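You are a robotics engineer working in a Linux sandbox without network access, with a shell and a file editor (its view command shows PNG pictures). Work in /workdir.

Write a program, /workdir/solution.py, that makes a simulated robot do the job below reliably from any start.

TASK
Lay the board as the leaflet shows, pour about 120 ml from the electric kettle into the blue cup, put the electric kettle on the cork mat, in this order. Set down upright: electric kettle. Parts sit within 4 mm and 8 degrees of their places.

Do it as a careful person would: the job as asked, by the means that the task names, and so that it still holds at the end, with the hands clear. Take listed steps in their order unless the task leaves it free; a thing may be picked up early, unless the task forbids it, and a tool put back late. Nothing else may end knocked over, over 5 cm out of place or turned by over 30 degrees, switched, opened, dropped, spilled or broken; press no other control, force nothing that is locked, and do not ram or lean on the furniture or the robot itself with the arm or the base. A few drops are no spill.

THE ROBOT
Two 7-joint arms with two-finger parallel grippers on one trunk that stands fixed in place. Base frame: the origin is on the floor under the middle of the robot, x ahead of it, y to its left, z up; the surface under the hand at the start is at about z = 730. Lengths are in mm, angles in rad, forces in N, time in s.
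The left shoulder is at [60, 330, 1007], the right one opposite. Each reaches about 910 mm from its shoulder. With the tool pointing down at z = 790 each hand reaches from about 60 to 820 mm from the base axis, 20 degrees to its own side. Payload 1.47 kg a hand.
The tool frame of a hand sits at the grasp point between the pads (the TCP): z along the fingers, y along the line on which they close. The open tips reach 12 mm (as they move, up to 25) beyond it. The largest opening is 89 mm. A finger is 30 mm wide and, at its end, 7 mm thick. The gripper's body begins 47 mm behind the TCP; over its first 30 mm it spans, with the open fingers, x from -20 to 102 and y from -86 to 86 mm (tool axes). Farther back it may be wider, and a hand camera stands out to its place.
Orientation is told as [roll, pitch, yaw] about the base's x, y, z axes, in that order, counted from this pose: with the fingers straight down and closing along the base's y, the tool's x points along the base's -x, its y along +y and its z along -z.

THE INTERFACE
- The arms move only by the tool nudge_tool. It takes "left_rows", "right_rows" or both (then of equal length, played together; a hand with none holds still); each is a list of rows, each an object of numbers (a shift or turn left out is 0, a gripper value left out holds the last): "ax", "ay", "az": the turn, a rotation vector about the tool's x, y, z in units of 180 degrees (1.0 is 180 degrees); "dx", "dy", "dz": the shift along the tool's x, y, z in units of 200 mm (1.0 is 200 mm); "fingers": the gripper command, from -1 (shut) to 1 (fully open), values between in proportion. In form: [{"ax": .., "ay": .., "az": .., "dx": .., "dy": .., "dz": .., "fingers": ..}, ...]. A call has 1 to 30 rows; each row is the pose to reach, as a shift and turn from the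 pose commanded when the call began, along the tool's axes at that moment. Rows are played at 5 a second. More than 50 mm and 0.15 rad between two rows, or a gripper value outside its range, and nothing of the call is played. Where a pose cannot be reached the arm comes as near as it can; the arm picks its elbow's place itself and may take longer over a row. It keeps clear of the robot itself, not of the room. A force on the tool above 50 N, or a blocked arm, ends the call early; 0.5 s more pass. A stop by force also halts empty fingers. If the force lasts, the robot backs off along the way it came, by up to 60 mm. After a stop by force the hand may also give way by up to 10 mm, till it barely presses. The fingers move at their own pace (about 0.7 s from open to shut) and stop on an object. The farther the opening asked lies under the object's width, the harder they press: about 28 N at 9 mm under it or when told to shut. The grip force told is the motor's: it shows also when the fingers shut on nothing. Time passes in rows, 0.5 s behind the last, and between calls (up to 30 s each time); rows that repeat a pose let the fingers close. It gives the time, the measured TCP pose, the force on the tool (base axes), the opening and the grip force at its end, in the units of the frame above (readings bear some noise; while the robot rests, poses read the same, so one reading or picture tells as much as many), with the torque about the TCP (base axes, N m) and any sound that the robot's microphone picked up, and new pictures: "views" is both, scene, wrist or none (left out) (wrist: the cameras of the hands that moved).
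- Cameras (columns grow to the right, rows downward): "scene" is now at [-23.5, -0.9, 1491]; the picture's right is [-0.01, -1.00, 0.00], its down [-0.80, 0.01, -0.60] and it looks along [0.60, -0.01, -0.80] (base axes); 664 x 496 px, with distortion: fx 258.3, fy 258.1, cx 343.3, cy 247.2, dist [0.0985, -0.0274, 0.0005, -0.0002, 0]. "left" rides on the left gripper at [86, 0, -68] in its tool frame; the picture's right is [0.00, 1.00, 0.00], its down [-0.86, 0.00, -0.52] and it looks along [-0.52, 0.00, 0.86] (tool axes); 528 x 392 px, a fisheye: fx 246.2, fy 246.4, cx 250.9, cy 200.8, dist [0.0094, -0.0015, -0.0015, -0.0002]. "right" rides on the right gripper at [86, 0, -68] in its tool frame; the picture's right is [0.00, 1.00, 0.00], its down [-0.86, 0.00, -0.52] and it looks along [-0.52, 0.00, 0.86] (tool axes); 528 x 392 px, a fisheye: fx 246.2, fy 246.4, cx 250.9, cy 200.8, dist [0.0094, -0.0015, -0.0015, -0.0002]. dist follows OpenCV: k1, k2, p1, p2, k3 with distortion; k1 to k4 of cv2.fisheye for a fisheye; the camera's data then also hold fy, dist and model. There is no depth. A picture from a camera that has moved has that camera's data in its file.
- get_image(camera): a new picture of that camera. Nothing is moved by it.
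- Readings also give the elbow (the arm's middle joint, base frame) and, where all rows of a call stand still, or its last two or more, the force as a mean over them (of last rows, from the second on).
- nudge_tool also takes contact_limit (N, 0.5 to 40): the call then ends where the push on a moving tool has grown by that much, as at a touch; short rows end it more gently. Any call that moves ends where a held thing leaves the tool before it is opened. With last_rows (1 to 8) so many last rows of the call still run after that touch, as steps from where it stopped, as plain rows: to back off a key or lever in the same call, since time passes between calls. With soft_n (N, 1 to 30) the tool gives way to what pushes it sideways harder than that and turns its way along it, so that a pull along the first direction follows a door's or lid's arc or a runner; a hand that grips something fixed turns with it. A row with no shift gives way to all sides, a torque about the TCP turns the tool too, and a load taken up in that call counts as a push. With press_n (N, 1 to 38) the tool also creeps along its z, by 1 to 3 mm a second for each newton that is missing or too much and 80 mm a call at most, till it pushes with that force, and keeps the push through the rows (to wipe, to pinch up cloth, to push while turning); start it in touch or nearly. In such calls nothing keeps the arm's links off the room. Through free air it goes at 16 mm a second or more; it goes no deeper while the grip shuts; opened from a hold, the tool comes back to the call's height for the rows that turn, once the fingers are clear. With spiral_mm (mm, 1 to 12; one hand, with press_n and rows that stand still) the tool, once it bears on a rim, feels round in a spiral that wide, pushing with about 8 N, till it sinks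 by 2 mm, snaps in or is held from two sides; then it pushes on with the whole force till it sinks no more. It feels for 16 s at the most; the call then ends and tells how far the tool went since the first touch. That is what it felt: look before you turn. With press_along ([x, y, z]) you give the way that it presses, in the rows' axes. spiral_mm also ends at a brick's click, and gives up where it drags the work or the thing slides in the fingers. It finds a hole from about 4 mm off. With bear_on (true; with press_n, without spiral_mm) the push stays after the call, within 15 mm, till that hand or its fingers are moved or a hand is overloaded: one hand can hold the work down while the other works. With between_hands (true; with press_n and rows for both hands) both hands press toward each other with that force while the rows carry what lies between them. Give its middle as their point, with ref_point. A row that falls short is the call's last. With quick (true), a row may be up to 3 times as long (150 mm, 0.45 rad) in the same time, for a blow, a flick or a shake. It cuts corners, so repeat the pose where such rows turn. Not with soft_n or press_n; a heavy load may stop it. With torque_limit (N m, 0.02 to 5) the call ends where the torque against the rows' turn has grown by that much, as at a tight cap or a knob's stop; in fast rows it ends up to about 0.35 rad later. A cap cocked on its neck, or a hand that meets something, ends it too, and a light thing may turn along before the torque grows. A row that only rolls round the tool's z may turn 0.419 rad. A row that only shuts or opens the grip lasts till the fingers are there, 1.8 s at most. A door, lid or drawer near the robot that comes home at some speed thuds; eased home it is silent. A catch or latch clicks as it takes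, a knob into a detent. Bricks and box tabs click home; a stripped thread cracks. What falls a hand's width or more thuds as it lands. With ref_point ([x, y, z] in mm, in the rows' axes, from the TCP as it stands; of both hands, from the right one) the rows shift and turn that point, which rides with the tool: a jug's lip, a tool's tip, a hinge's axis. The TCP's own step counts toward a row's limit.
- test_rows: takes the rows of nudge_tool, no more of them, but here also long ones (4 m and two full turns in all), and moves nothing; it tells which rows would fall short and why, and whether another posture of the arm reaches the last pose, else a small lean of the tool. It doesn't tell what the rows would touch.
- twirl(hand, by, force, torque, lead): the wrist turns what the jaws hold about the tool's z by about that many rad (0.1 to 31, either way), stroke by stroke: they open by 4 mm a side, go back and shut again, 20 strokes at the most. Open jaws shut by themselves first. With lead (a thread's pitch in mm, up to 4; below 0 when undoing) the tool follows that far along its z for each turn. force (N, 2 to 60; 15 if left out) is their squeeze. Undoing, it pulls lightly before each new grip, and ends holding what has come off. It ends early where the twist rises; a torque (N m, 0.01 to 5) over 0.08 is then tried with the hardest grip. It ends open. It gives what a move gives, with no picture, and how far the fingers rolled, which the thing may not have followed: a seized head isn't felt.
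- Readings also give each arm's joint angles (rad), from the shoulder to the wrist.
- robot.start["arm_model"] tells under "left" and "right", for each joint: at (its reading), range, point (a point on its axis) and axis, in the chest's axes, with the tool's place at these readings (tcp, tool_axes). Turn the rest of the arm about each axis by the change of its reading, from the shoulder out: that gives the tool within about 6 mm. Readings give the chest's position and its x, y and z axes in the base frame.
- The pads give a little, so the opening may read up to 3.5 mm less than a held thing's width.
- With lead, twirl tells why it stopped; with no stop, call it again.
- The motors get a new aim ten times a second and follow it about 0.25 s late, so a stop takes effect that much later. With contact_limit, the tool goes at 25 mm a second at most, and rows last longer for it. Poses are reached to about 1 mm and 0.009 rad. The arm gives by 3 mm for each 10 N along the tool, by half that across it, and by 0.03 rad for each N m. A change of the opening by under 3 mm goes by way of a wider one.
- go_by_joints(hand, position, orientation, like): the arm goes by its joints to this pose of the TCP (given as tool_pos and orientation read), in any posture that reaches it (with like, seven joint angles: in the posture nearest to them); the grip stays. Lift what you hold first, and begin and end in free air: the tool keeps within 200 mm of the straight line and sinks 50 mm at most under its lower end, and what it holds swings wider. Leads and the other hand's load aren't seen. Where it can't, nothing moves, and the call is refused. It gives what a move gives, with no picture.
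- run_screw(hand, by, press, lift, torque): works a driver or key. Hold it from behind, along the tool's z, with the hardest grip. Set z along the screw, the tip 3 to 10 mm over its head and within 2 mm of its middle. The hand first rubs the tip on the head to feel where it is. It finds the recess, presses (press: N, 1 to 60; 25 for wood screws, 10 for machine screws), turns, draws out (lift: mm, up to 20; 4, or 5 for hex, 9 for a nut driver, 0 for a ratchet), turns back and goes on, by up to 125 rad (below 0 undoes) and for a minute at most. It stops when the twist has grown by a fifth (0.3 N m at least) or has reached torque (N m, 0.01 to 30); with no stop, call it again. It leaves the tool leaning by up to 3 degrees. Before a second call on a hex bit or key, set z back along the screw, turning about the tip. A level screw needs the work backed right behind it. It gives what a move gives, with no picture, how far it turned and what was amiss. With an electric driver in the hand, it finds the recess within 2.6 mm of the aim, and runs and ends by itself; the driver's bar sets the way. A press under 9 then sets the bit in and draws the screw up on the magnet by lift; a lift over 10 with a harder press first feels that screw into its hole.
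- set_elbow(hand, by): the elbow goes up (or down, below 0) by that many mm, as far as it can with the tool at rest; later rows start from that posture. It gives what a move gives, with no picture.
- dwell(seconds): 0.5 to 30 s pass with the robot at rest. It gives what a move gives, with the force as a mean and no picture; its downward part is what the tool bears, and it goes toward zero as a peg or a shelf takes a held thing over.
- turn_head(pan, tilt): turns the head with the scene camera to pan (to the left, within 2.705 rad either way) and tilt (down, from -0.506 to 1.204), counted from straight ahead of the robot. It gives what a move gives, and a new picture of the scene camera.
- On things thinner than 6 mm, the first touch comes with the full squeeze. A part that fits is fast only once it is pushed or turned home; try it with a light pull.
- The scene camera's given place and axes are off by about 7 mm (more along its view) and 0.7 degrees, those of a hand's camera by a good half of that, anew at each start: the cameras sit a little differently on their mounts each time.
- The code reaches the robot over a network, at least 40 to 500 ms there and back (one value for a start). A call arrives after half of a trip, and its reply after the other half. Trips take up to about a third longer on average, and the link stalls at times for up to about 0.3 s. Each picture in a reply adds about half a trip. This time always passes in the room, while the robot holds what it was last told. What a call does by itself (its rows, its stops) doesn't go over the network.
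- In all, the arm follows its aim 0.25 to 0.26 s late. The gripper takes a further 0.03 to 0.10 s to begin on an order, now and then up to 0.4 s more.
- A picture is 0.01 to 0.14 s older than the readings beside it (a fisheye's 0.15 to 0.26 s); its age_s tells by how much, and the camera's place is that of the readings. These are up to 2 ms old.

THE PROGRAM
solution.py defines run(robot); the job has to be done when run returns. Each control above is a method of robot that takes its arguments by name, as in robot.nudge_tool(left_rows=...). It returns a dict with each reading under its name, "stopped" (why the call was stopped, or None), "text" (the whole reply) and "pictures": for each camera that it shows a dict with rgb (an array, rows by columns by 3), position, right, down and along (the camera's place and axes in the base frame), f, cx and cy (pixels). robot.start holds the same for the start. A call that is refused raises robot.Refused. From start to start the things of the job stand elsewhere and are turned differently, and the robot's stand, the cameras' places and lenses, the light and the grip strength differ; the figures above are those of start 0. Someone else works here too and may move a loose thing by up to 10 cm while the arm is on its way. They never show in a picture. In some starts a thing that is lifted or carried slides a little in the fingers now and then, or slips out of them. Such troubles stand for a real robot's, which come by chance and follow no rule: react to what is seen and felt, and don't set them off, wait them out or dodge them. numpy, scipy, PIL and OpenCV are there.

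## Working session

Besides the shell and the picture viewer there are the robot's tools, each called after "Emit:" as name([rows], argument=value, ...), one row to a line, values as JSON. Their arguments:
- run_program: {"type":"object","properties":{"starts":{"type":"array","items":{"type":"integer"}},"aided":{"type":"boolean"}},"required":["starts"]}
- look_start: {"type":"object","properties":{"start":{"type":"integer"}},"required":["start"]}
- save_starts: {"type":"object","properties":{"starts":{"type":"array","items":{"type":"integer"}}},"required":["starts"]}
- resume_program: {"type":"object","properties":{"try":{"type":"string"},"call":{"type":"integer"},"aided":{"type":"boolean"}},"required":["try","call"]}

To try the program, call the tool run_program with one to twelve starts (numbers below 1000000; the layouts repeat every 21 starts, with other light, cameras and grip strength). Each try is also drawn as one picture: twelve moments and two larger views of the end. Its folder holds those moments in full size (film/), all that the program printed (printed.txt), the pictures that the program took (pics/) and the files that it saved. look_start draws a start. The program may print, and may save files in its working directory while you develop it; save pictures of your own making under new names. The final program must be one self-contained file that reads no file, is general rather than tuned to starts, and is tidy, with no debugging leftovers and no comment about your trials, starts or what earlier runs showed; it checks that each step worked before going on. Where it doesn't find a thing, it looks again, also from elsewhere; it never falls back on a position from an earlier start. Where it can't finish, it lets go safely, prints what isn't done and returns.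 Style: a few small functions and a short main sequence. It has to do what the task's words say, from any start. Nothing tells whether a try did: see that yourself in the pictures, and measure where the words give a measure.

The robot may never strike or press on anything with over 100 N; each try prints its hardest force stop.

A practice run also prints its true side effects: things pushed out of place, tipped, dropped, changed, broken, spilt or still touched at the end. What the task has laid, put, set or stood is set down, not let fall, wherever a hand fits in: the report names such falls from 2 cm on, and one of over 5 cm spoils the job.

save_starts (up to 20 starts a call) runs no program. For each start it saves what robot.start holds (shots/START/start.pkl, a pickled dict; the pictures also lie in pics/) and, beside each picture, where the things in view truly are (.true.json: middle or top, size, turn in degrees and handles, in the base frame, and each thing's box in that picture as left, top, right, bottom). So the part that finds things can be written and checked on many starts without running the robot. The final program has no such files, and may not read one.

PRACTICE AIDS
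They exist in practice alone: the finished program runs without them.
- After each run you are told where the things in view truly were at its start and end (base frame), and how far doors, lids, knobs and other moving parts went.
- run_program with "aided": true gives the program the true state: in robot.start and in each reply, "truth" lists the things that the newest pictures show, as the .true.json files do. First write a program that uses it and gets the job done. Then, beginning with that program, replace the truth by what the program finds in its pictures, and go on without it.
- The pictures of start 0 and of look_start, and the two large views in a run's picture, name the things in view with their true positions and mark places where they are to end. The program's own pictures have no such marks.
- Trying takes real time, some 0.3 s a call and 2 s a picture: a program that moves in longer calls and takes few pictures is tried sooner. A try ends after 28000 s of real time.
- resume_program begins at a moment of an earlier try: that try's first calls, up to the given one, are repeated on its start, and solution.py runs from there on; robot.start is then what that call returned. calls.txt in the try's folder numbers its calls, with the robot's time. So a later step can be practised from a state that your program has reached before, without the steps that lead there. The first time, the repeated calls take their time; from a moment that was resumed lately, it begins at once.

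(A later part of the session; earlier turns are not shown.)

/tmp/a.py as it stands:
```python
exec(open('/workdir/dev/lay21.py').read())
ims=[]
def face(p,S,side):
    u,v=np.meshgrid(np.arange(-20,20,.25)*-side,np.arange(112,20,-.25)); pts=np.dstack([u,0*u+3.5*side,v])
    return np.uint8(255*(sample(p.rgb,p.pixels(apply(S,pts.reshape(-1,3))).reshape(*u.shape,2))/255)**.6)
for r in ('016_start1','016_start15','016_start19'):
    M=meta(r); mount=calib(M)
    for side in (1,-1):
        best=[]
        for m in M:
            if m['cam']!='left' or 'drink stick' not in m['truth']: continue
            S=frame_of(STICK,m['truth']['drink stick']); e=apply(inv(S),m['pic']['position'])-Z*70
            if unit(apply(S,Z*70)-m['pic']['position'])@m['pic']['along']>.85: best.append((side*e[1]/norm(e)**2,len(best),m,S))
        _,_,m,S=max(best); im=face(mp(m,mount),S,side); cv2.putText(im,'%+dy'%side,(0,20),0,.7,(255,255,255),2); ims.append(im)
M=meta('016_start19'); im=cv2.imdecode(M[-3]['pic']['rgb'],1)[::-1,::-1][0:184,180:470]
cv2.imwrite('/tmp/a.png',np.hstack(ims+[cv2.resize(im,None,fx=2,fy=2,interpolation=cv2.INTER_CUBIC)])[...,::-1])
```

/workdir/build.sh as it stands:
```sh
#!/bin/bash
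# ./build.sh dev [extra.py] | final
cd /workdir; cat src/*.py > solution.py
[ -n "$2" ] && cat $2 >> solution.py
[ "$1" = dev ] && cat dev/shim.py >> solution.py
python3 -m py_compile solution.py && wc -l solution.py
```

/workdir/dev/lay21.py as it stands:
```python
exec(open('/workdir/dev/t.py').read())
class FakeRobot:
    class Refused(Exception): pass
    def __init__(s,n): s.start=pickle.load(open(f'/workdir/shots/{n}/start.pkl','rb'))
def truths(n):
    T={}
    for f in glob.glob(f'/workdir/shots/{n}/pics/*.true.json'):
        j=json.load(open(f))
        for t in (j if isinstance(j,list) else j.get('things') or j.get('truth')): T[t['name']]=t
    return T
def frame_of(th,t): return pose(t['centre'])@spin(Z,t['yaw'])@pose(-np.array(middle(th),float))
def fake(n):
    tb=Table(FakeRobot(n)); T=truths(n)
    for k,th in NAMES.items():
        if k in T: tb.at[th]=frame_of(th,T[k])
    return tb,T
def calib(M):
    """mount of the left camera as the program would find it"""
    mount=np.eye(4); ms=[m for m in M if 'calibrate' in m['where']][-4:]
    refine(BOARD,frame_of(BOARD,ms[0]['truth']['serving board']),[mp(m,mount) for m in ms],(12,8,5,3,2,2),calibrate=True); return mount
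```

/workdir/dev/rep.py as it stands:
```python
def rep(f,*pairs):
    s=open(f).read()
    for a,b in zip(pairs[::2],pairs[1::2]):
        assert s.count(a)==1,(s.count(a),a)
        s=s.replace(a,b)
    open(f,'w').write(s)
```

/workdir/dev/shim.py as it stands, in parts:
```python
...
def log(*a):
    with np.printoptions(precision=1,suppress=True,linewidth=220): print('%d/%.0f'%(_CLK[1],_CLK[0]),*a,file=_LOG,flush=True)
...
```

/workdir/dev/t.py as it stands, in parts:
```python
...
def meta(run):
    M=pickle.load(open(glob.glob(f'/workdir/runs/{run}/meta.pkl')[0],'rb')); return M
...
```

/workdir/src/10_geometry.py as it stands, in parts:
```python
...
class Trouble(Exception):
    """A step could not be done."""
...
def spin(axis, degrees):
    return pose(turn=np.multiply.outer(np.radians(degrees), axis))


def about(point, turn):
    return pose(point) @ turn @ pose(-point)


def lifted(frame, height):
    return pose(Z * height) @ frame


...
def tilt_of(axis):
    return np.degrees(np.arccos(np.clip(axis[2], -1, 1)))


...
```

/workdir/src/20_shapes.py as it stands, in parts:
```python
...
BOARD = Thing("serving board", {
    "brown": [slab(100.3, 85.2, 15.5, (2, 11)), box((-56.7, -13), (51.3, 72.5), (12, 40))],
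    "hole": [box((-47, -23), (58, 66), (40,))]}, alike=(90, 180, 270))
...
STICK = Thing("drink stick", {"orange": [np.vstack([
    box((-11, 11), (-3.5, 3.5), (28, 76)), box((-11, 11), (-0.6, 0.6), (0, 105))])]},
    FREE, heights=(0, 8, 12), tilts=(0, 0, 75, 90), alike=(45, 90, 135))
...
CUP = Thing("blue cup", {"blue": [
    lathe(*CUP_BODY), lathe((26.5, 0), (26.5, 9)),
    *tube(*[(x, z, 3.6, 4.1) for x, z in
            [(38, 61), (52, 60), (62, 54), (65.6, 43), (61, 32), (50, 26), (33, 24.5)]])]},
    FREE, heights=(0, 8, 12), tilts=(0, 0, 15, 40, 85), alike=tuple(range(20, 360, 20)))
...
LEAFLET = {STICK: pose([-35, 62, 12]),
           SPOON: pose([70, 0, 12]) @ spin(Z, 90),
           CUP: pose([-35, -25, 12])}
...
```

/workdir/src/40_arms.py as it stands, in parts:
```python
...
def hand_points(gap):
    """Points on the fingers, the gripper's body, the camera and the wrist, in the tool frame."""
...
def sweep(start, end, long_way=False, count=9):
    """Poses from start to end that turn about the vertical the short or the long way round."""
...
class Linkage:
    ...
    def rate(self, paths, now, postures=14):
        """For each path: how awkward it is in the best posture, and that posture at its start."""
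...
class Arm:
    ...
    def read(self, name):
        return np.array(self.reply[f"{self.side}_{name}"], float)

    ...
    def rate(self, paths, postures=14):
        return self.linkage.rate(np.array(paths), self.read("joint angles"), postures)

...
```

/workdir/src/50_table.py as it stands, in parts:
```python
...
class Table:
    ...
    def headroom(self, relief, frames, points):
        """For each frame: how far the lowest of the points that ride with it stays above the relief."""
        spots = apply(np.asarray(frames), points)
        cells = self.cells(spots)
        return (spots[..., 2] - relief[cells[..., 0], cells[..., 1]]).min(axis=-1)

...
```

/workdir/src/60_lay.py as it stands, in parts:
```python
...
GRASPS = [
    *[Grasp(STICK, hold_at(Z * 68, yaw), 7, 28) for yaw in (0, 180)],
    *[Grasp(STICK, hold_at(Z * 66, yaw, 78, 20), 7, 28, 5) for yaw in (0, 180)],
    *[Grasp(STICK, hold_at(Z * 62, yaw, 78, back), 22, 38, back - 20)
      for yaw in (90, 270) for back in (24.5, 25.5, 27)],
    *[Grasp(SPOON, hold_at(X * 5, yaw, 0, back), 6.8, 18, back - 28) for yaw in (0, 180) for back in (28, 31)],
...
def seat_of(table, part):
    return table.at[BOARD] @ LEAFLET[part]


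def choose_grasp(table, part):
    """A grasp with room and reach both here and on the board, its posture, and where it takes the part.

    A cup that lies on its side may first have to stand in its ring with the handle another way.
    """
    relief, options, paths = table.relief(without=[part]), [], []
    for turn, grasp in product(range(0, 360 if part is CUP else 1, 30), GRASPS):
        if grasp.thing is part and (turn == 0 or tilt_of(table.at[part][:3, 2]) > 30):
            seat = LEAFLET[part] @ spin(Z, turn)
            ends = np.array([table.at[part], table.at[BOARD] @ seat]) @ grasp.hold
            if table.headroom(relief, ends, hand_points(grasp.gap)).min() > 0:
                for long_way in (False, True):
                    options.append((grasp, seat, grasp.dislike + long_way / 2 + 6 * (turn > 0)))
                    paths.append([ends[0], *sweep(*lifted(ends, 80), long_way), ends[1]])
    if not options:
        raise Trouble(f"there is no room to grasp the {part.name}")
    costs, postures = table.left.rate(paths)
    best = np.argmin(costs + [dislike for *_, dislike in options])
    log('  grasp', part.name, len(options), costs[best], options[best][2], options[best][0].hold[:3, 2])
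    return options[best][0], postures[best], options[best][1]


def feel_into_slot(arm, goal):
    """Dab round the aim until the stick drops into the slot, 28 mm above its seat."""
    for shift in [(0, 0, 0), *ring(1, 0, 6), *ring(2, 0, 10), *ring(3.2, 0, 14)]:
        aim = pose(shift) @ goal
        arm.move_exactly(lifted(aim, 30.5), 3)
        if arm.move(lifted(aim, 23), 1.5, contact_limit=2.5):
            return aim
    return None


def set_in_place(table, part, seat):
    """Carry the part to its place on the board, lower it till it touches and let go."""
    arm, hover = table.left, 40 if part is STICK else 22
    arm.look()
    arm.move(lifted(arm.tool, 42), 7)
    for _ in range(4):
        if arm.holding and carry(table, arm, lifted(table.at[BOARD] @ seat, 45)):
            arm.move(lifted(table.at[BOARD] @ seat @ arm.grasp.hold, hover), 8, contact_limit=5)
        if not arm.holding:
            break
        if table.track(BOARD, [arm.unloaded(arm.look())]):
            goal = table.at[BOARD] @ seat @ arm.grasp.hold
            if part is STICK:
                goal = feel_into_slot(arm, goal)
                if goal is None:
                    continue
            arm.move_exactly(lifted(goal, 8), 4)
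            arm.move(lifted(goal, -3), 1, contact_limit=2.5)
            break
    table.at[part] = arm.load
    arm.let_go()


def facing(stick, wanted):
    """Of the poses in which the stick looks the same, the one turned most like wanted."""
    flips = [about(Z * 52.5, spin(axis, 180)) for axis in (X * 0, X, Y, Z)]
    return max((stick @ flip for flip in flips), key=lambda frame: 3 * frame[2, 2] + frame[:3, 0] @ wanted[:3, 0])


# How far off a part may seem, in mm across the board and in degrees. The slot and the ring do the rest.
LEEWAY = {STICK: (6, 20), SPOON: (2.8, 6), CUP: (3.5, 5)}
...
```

View /tmp/a.png

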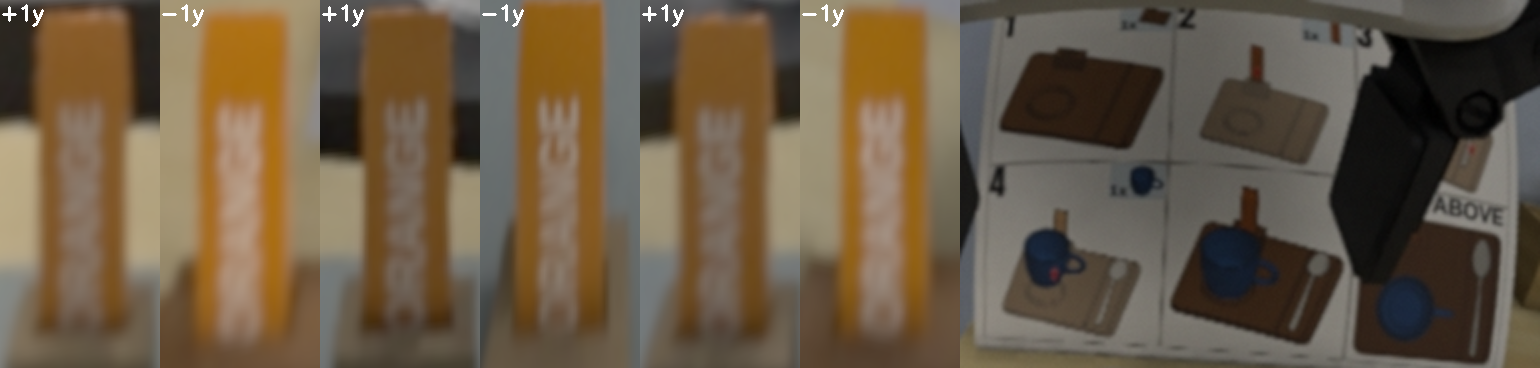

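```bash
cd /workdir && python3 - <<'E'
exec(open('dev/rep.py').read())
s=open('src/60_lay.py').read()
a=s.index('def choose_grasp'); b=s.index('def feel_into_slot')
s=s[:a]+'''def ways_to_lay(part, frame):
    """From which pose to which seat the part can be taken, each with a dislike.

    The stick is alike at both ends and on both faces. A cup that lies on its side may first
    have to stand in its ring with the handle another way.
    """
    if part is STICK:
        frames = [frame @ about(Z * 52.5, spin(axis, 180)) for axis in (X * 0, X, Y, Z)]
        return [(frame, LEAFLET[part], 2 + 2 * frame[1, 0]) for frame in frames]
    turns = range(0, 360, 30) if part is CUP and tilt_of(frame[:3, 2]) > 30 else [0]
    return [(frame, LEAFLET[part] @ spin(Z, turn), 6 * (turn > 0)) for turn in turns]


def choose_grasp(table, part):
    """A grasp with room and reach both here and on the board, its posture, and the seat it leads to."""
    relief, options, paths = table.relief(without=[part]), [], []
    grasps = [grasp for grasp in GRASPS if grasp.thing is part]
    for (frame, seat, dislike), grasp in product(ways_to_lay(part, table.at[part]), grasps):
        ends = np.array([frame, table.at[BOARD] @ seat]) @ grasp.hold
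        if table.headroom(relief, ends, hand_points(grasp.gap)).min() > 0:
            for long_way in (False, True):
                options.append((frame, seat, grasp, dislike + grasp.dislike + long_way / 2))
                paths.append([ends[0], *sweep(*lifted(ends, 80), long_way), ends[1]])
    if not options:
        raise Trouble(f"there is no room to grasp the {part.name}")
    costs, postures = table.left.rate(paths)
    best = np.argmin(costs + [dislike for *_, dislike in options])
    table.at[part], seat, grasp, _ = options[best]
    log('  grasp', part.name, len(options), costs[best], options[best][3], grasp.hold[:3, 2])
    return grasp, postures[best], seat


'''+s[b:]
a=s.index('def facing'); b=s.index('# How far off a part')
s=s[:a]+s[b:]
s=s.replace('''        if part is STICK:
            table.at[part] = facing(table.at[part], seat_of(table, part))
''','')
open('src/60_lay.py','w').write(s)
E
./build.sh dev; python3 /tmp/a.py | cut -c1-60
```

```text
1314 solution.py
```

Emit:
run_program(starts=[19,11,12,13,14,16], aided=true)

```text
start 19: the program ran to its end; ended at 490 s after 298 calls; force stops 1, the hardest at 57 N; side effects: kettle is still touched; picture: runs/018_start19/film.png
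truly, at the start (base frame, mm): serving board middle [365.0, -17.0, 750.0], turned -72.0 degrees; drink stick middle [281.0, 303.0, 790.0], turned -99.0 degrees; long teaspoon middle [317.0, 211.0, 757.0], turned -9.0 degrees; blue cup middle [508.0, 331.0, 758.0], turned 73.0 degrees; electric kettle middle [713.0, -418.0, 831.0], turned 108.0 degrees; cork mat middle [393.0, -299.0, 734.0], turned -175.0 degrees; crockery board middle [330.0, 295.0, 748.0], turned -99.0 degrees; cup middle [614.0, -117.0, 767.0], turned -86.0 degrees; saucer middle [613.0, -100.0, 741.0], turned -90.0 degrees; kettle switch middle [695.0, -364.0, 929.0], turned to -0.0 degrees (shut 0.0, open 14.0); silver sachet middle [587.0, 48.0, 733.0]
truly, at the end (base frame, mm): serving board middle [366.0, -17.0, 750.0], turned -72.0 degrees; drink stick middle [414.0, 35.0, 794.0], turned 108.0 degrees; long teaspoon middle [390.0, -84.0, 749.0], turned 17.0 degrees; blue cup middle [337.0, -3.0, 778.0], turned -73.0 degrees; electric kettle middle [271.0, -109.0, 983.0], turned -121.0 degrees; cork mat middle [393.0, -299.0, 734.0], turned -175.0 degrees; kettle switch middle [245.0, -152.0, 1084.0], turned to -0.0 degrees (shut 0.0, open 14.0); kettle lid middle [293.0, -74.0, 1073.0], turned to -0.0 degrees (shut 0.0, open 82.0)
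truly, parts that move: kettle switch turns from 0 (shut) to 14 (open) degrees: -0 at the start, -0 to -0 on the way, -0 at the end; kettle lid turns from 0 (shut) to 82 (open) degrees: -0 at the start, -0 to -0 on the way, -0 at the end
Stopped, as the arm cannot reach to set the kettle down. Not done: put the kettle on the mat, check the result.

start 11: the program ran to its end; ended at 455 s after 257 calls; force stops 0; side effects: none; picture: runs/018_start11/film.png
truly, at the start (base frame, mm): serving board middle [380.0, -33.0, 750.0], turned -101.0 degrees; drink stick middle [356.0, 256.0, 790.0], turned -97.0 degrees; long teaspoon middle [395.0, 165.0, 757.0], turned -7.0 degrees; blue cup middle [492.0, 328.0, 774.0], turned 137.0 degrees; electric kettle middle [628.0, -527.0, 831.0], turned -89.0 degrees; cork mat middle [359.0, -389.0, 734.0], turned 135.0 degrees; crockery board middle [406.0, 249.0, 748.0], turned -97.0 degrees
truly, at the end (base frame, mm): serving board middle [380.0, -33.0, 750.0], turned -101.0 degrees; drink stick middle [449.0, -11.0, 794.0], turned -102.0 degrees; long teaspoon middle [367.0, -101.0, 749.0], turned -12.0 degrees; blue cup middle [360.0, -9.0, 778.0], turned -103.0 degrees; electric kettle middle [384.0, -423.0, 839.0], turned -42.0 degrees; cork mat middle [359.0, -388.0, 734.0], turned 135.0 degrees; kettle lid middle [358.0, -400.0, 932.0], turned to -0.0 degrees (shut 0.0, open 82.0); kettle switch middle [426.0, -461.0, 937.0], turned to 0.0 degrees (shut 0.0, open 14.0)
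truly, parts that move: kettle lid turns from 0 (shut) to 82 (open) degrees: -0 at the start, -0 to -0 on the way, -0 at the end; kettle switch turns from 0 (shut) to 14 (open) degrees: -0 at the start, -0 to -0 on the way, 0 at the end
Stopped, as cannot find the cork mat. Not done: put the kettle on the mat, check the result.

start 12: the program ran to its end; ended at 690 s after 400 calls; force stops 0; side effects: pressed on work table with the arm or base; picture: runs/018_start12/film.png
truly, at the start (base frame, mm): serving board middle [448.0, 51.0, 750.0], turned -176.0 degrees; drink stick middle [319.0, 335.0, 790.0], turned -86.0 degrees; long teaspoon middle [374.0, 253.0, 757.0], turned 4.0 degrees; blue cup middle [420.0, 421.0, 774.0], turned 79.0 degrees; electric kettle middle [697.0, -329.0, 831.0], turned 73.0 degrees; cork mat middle [420.0, -311.0, 734.0], turned -79.0 degrees; kettle switch middle [713.0, -275.0, 929.0], turned to -0.0 degrees (shut 0.0, open 14.0); kettle lid middle [686.0, -363.0, 924.0], turned to -0.0 degrees (shut 0.0, open 82.0)
truly, at the end (base frame, mm): serving board middle [383.0, 16.0, 750.0], turned -174.0 degrees; drink stick middle [425.0, -45.0, 795.0], turned -174.0 degrees; long teaspoon middle [336.0, -50.0, 747.0], turned -60.0 degrees; blue cup middle [399.0, 37.0, 778.0], turned -159.0 degrees; electric kettle middle [451.0, -345.0, 839.0], turned -47.0 degrees; cork mat middle [420.0, -310.0, 734.0], turned -79.0 degrees; kettle switch middle [489.0, -387.0, 937.0], turned to 0.0 degrees (shut 0.0, open 14.0); kettle lid middle [427.0, -319.0, 932.0], turned to -0.0 degrees (shut 0.0, open 82.0); crockery board middle [369.0, 338.0, 748.0], turned -86.0 degrees
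truly, parts that move: kettle switch turns from 0 (shut) to 14 (open) degrees: -0 at the start, -0 to -0 on the way, 0 at the end; kettle lid turns from 0 (shut) to 82 (open) degrees: -0 at the start, -0 to -0 on the way, -0 at the end
Stopped, as the kettle does not stand on the mat. Not done: put the kettle on the mat, check the result.

start 13: the program ran to its end; ended at 524 s after 304 calls; force stops 0; side effects: none; picture: runs/018_start13/film.png
truly, at the start (base frame, mm): serving board middle [367.0, 74.0, 750.0], turned 146.0 degrees; drink stick middle [330.0, 371.0, 790.0], turned -94.0 degrees; long teaspoon middle [374.0, 283.0, 757.0], turned -4.0 degrees; blue cup middle [484.0, 438.0, 774.0], turned -22.0 degrees; electric kettle middle [746.0, -236.0, 831.0], turned -96.0 degrees; cork mat middle [424.0, -289.0, 734.0], turned -11.0 degrees; crockery board middle [380.0, 368.0, 748.0], turned -94.0 degrees
truly, at the end (base frame, mm): serving board middle [367.0, 74.0, 750.0], turned 146.0 degrees; drink stick middle [362.0, 3.0, 794.0], turned 146.0 degrees; long teaspoon middle [310.0, 112.0, 749.0], turned -124.0 degrees; blue cup middle [399.0, 83.0, 778.0], turned 145.0 degrees; electric kettle middle [449.0, -323.0, 839.0], turned -43.0 degrees; cork mat middle [422.0, -288.0, 734.0], turned -10.0 degrees; kettle switch middle [491.0, -362.0, 937.0], turned to 0.0 degrees (shut 0.0, open 14.0); kettle lid middle [424.0, -299.0, 932.0], turned to -0.0 degrees (shut 0.0, open 82.0); crockery board middle [380.0, 368.0, 748.0], turned -94.0 degrees
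truly, parts that move: kettle lid turns from 0 (shut) to 82 (open) degrees: -0 at the start, -0 to -0 on the way, -0 at the end; kettle switch turns from 0 (shut) to 14 (open) degrees: 0 at the start, 0 to 0 on the way, 0 at the end
Stopped, as cannot find the cork mat. Not done: put the kettle on the mat, check the result.

start 14: the program ran to its end; ended at 650 s after 364 calls; force stops 0; side effects: sachet broken; picture: runs/018_start14/film.png
truly, at the start (base frame, mm): serving board middle [435.0, -82.0, 750.0], turned 69.0 degrees; drink stick middle [405.0, 222.0, 790.0], turned -90.0 degrees; long teaspoon middle [455.0, 137.0, 757.0], turned 0.0 degrees; blue cup middle [534.0, 287.0, 774.0], turned -59.0 degrees; electric kettle middle [796.0, -433.0, 831.0], turned -39.0 degrees; cork mat middle [470.0, -364.0, 734.0], turned -164.0 degrees; crockery board middle [455.0, 222.0, 748.0], turned -90.0 degrees
truly, at the end (base frame, mm): serving board middle [435.0, -82.0, 750.0], turned 69.0 degrees; drink stick middle [366.0, -92.0, 794.0], turned 69.0 degrees; long teaspoon middle [460.0, -17.0, 749.0], turned 159.0 degrees; blue cup middle [452.0, -109.0, 778.0], turned 69.0 degrees; electric kettle middle [497.0, -396.0, 839.0], turned -44.0 degrees; cork mat middle [469.0, -363.0, 734.0], turned -163.0 degrees; kettle lid middle [472.0, -371.0, 932.0], turned to -0.0 degrees (shut 0.0, open 82.0); kettle switch middle [538.0, -435.0, 937.0], turned to 0.0 degrees (shut 0.0, open 14.0)
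truly, parts that move: kettle lid turns from 0 (shut) to 82 (open) degrees: -0 at the start, -0 to -0 on the way, -0 at the end; kettle switch turns from 0 (shut) to 14 (open) degrees: -0 at the start, -0 to -0 on the way, 0 at the end
Stopped, as cannot find the cork mat. Not done: put the kettle on the mat, check the result.

start 16: the program ran to its end; ended at 240 s after 135 calls; force stops 0; side effects: none; picture: runs/018_start16/film.png
truly, at the start (base frame, mm): serving board middle [395.0, 59.0, 750.0], turned -23.0 degrees; drink stick middle [287.0, 322.0, 790.0], turned -94.0 degrees; long teaspoon middle [331.0, 234.0, 757.0], turned -4.0 degrees; blue cup middle [383.0, 413.0, 774.0], turned -33.0 degrees; electric kettle middle [761.0, -254.0, 831.0], turned 76.0 degrees; cork mat middle [478.0, -235.0, 734.0], turned 91.0 degrees; crockery board middle [336.0, 319.0, 748.0], turned -94.0 degrees; cup middle [614.0, -17.0, 767.0], turned -86.0 degrees
truly, at the end (base frame, mm): serving board middle [395.0, 60.0, 750.0], turned -23.0 degrees; drink stick middle [388.0, 130.0, 794.0], turned -23.0 degrees; long teaspoon middle [333.0, 197.0, 743.0], turned 3.0 degrees; blue cup middle [423.0, 473.0, 758.0], turned -38.0 degrees; electric kettle middle [761.0, -254.0, 831.0], turned 76.0 degrees; cork mat middle [478.0, -235.0, 734.0], turned 91.0 degrees; crockery board middle [335.0, 319.0, 748.0], turned -94.0 degrees
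truly, parts that move: kettle switch turns from 0 (shut) to 14 (open) degrees: -0 at the start, -0 to -0 on the way, -0 at the end
Stopped, as there is no room to grasp the teaspoon. Not done: lay the board, pour the water, put the kettle on the mat, check the result.
```

```bash
cd /workdir; cat > lg.sh <<'E'
#!/bin/bash
# lg.sh run-glob [grep-pattern] [width]
for R in /workdir/runs/$1; do echo "== $(basename $R)"; grep -v '^[0-9/]* \. ' $R/log.txt | grep -E "${2:-.}" | /workdir/dev/short.sh ${3:-150}; done
E
cat > dev/short.sh <<'E'
#!/bin/bash
sed -E 's/<lay<lay_board|<lay_board|<bring_to_cup<pour|<take_kettle<pour//; s/ T \[[^]]*\]//; s/\((left|right) hand\): //; s/the force on the tool changed by as much as was asked.*/TOUCH/; s/(left|right) hand out of reach, approached as far as the arm can/OOR/; s/\[ +/[/g; s/ +\]/]/g' | awk '{$1=$1};1' | cut -c1-${1:-150}
E
cat > ca.sh <<'E'
#!/bin/bash
# ca.sh run from to [width]: all log lines of those calls
awk -F/ -v a=$2 -v b=$3 '$1+0>=a && $1+0<=b' /workdir/runs/$1/log.txt | /workdir/dev/short.sh ${4:-130}
E
chmod +x ca.sh dev/short.sh; cat > dev/moves.py <<'E'
exec(open('/workdir/dev/t.py').read())
M=meta(sys.argv[1]); o={}
for i,m in enumerate(M):
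    for n,t in m['truth'].items():
        k=np.r_[t['centre'],t.get('yaw',0),t.get('tilt',0)]
        if 'kettle' not in n and n in o and abs(k-o[n]).max()>2.5: print(i,m['call'],n,np.int32(o[n]),np.int32(k))
        o[n]=k
E
python3 dev/moves.py 018_start16; ./lg.sh 018_start16 '!|search|settle|grasp|inhand' 110 | tail -n +7
```

```text
10 34 blue cup [383 413 774 -33   0] [371 415 779 -28  13]
11 38 drink stick [287 323 791 -94   0] [387 130 836 -23   0]
11 38 blue cup [371 415 779 -28  13] [423 473 758 -38  84]
12 52 drink stick [387 130 836 -23   0] [388 130 794 -23   0]
22 87 long teaspoon [329 234 757  -4   0] [324 234 757  -5   5]
32 120 long teaspoon [324 234 757  -5   4] [333 197 743   3  34]
12/29 search serving board pic 4 q 0.97 [-2.7 -0.7 0. -0.7 0.] calibrate
20/46 search drink stick pic 7 q 0.65 [-0.5 0.6 0.5 -0.2 0.] find
20/46 grasp drink stick 36 0.8361292376490124 4.50528555064957 [-0. -1. -0.2]
27/58 settle drink stick pic 9 q 0.66 [-0.6 0.5 0.5 -0.7 0.] seize
34/66 inhand drink stick [-1.3 -0.3 -1.3 -0.6 0.3]
38/72 inhand drink stick [0.1 -0.6 -1.1 -0.5 0.2]
45/82 ! nu l [397.2 151.8 808.3] F [0.1 0.2 0.4] g 21.9 28.2 set_in_place row 11 TOUCH
66/120 search teaspoon pic 18 q 0.82 [-1.1 0.4 0.3 0.2 0.] find
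66/120 grasp teaspoon 8 5.203620357731423 0.0 [0. 0. -1.]
73/132 settle teaspoon pic 20 q 0.83 [-0.3 0.4 0.3 0.1 0.] seize
79/139 inhand teaspoon [-0.6 0.3 -0.3 0.2 0.2]
80/141 ! nu l [333.4 233.2 820.8] F [-0.5 0.7 0.3] g 0.0 21.5 set_in_place row 7 the held thing left the tool;
101/177 search teaspoon pic 28 q 0.78 [-0.7 -0.4 0.3 0. -5.] find
101/177 grasp teaspoon 8 5.7085589514682775 0.0 [0. 0. -1.]
107/189 settle teaspoon pic 30 q 0.80 [-0.3 -0.4 0.3 0. -5.] seize
112/194 inhand teaspoon [-0.4 -0.3 -0.1 0. -3.7]
114/198 ! nu l [367.7 178.3 873.4] F [-0.8 -1. -0.3] g 0.0 22.3 carry<set_in_place row 8 the held thing left t
133/232 search teaspoon pic 38 q 0.70 [-1.3 2.3 -5.7 -2. -34.] find
```

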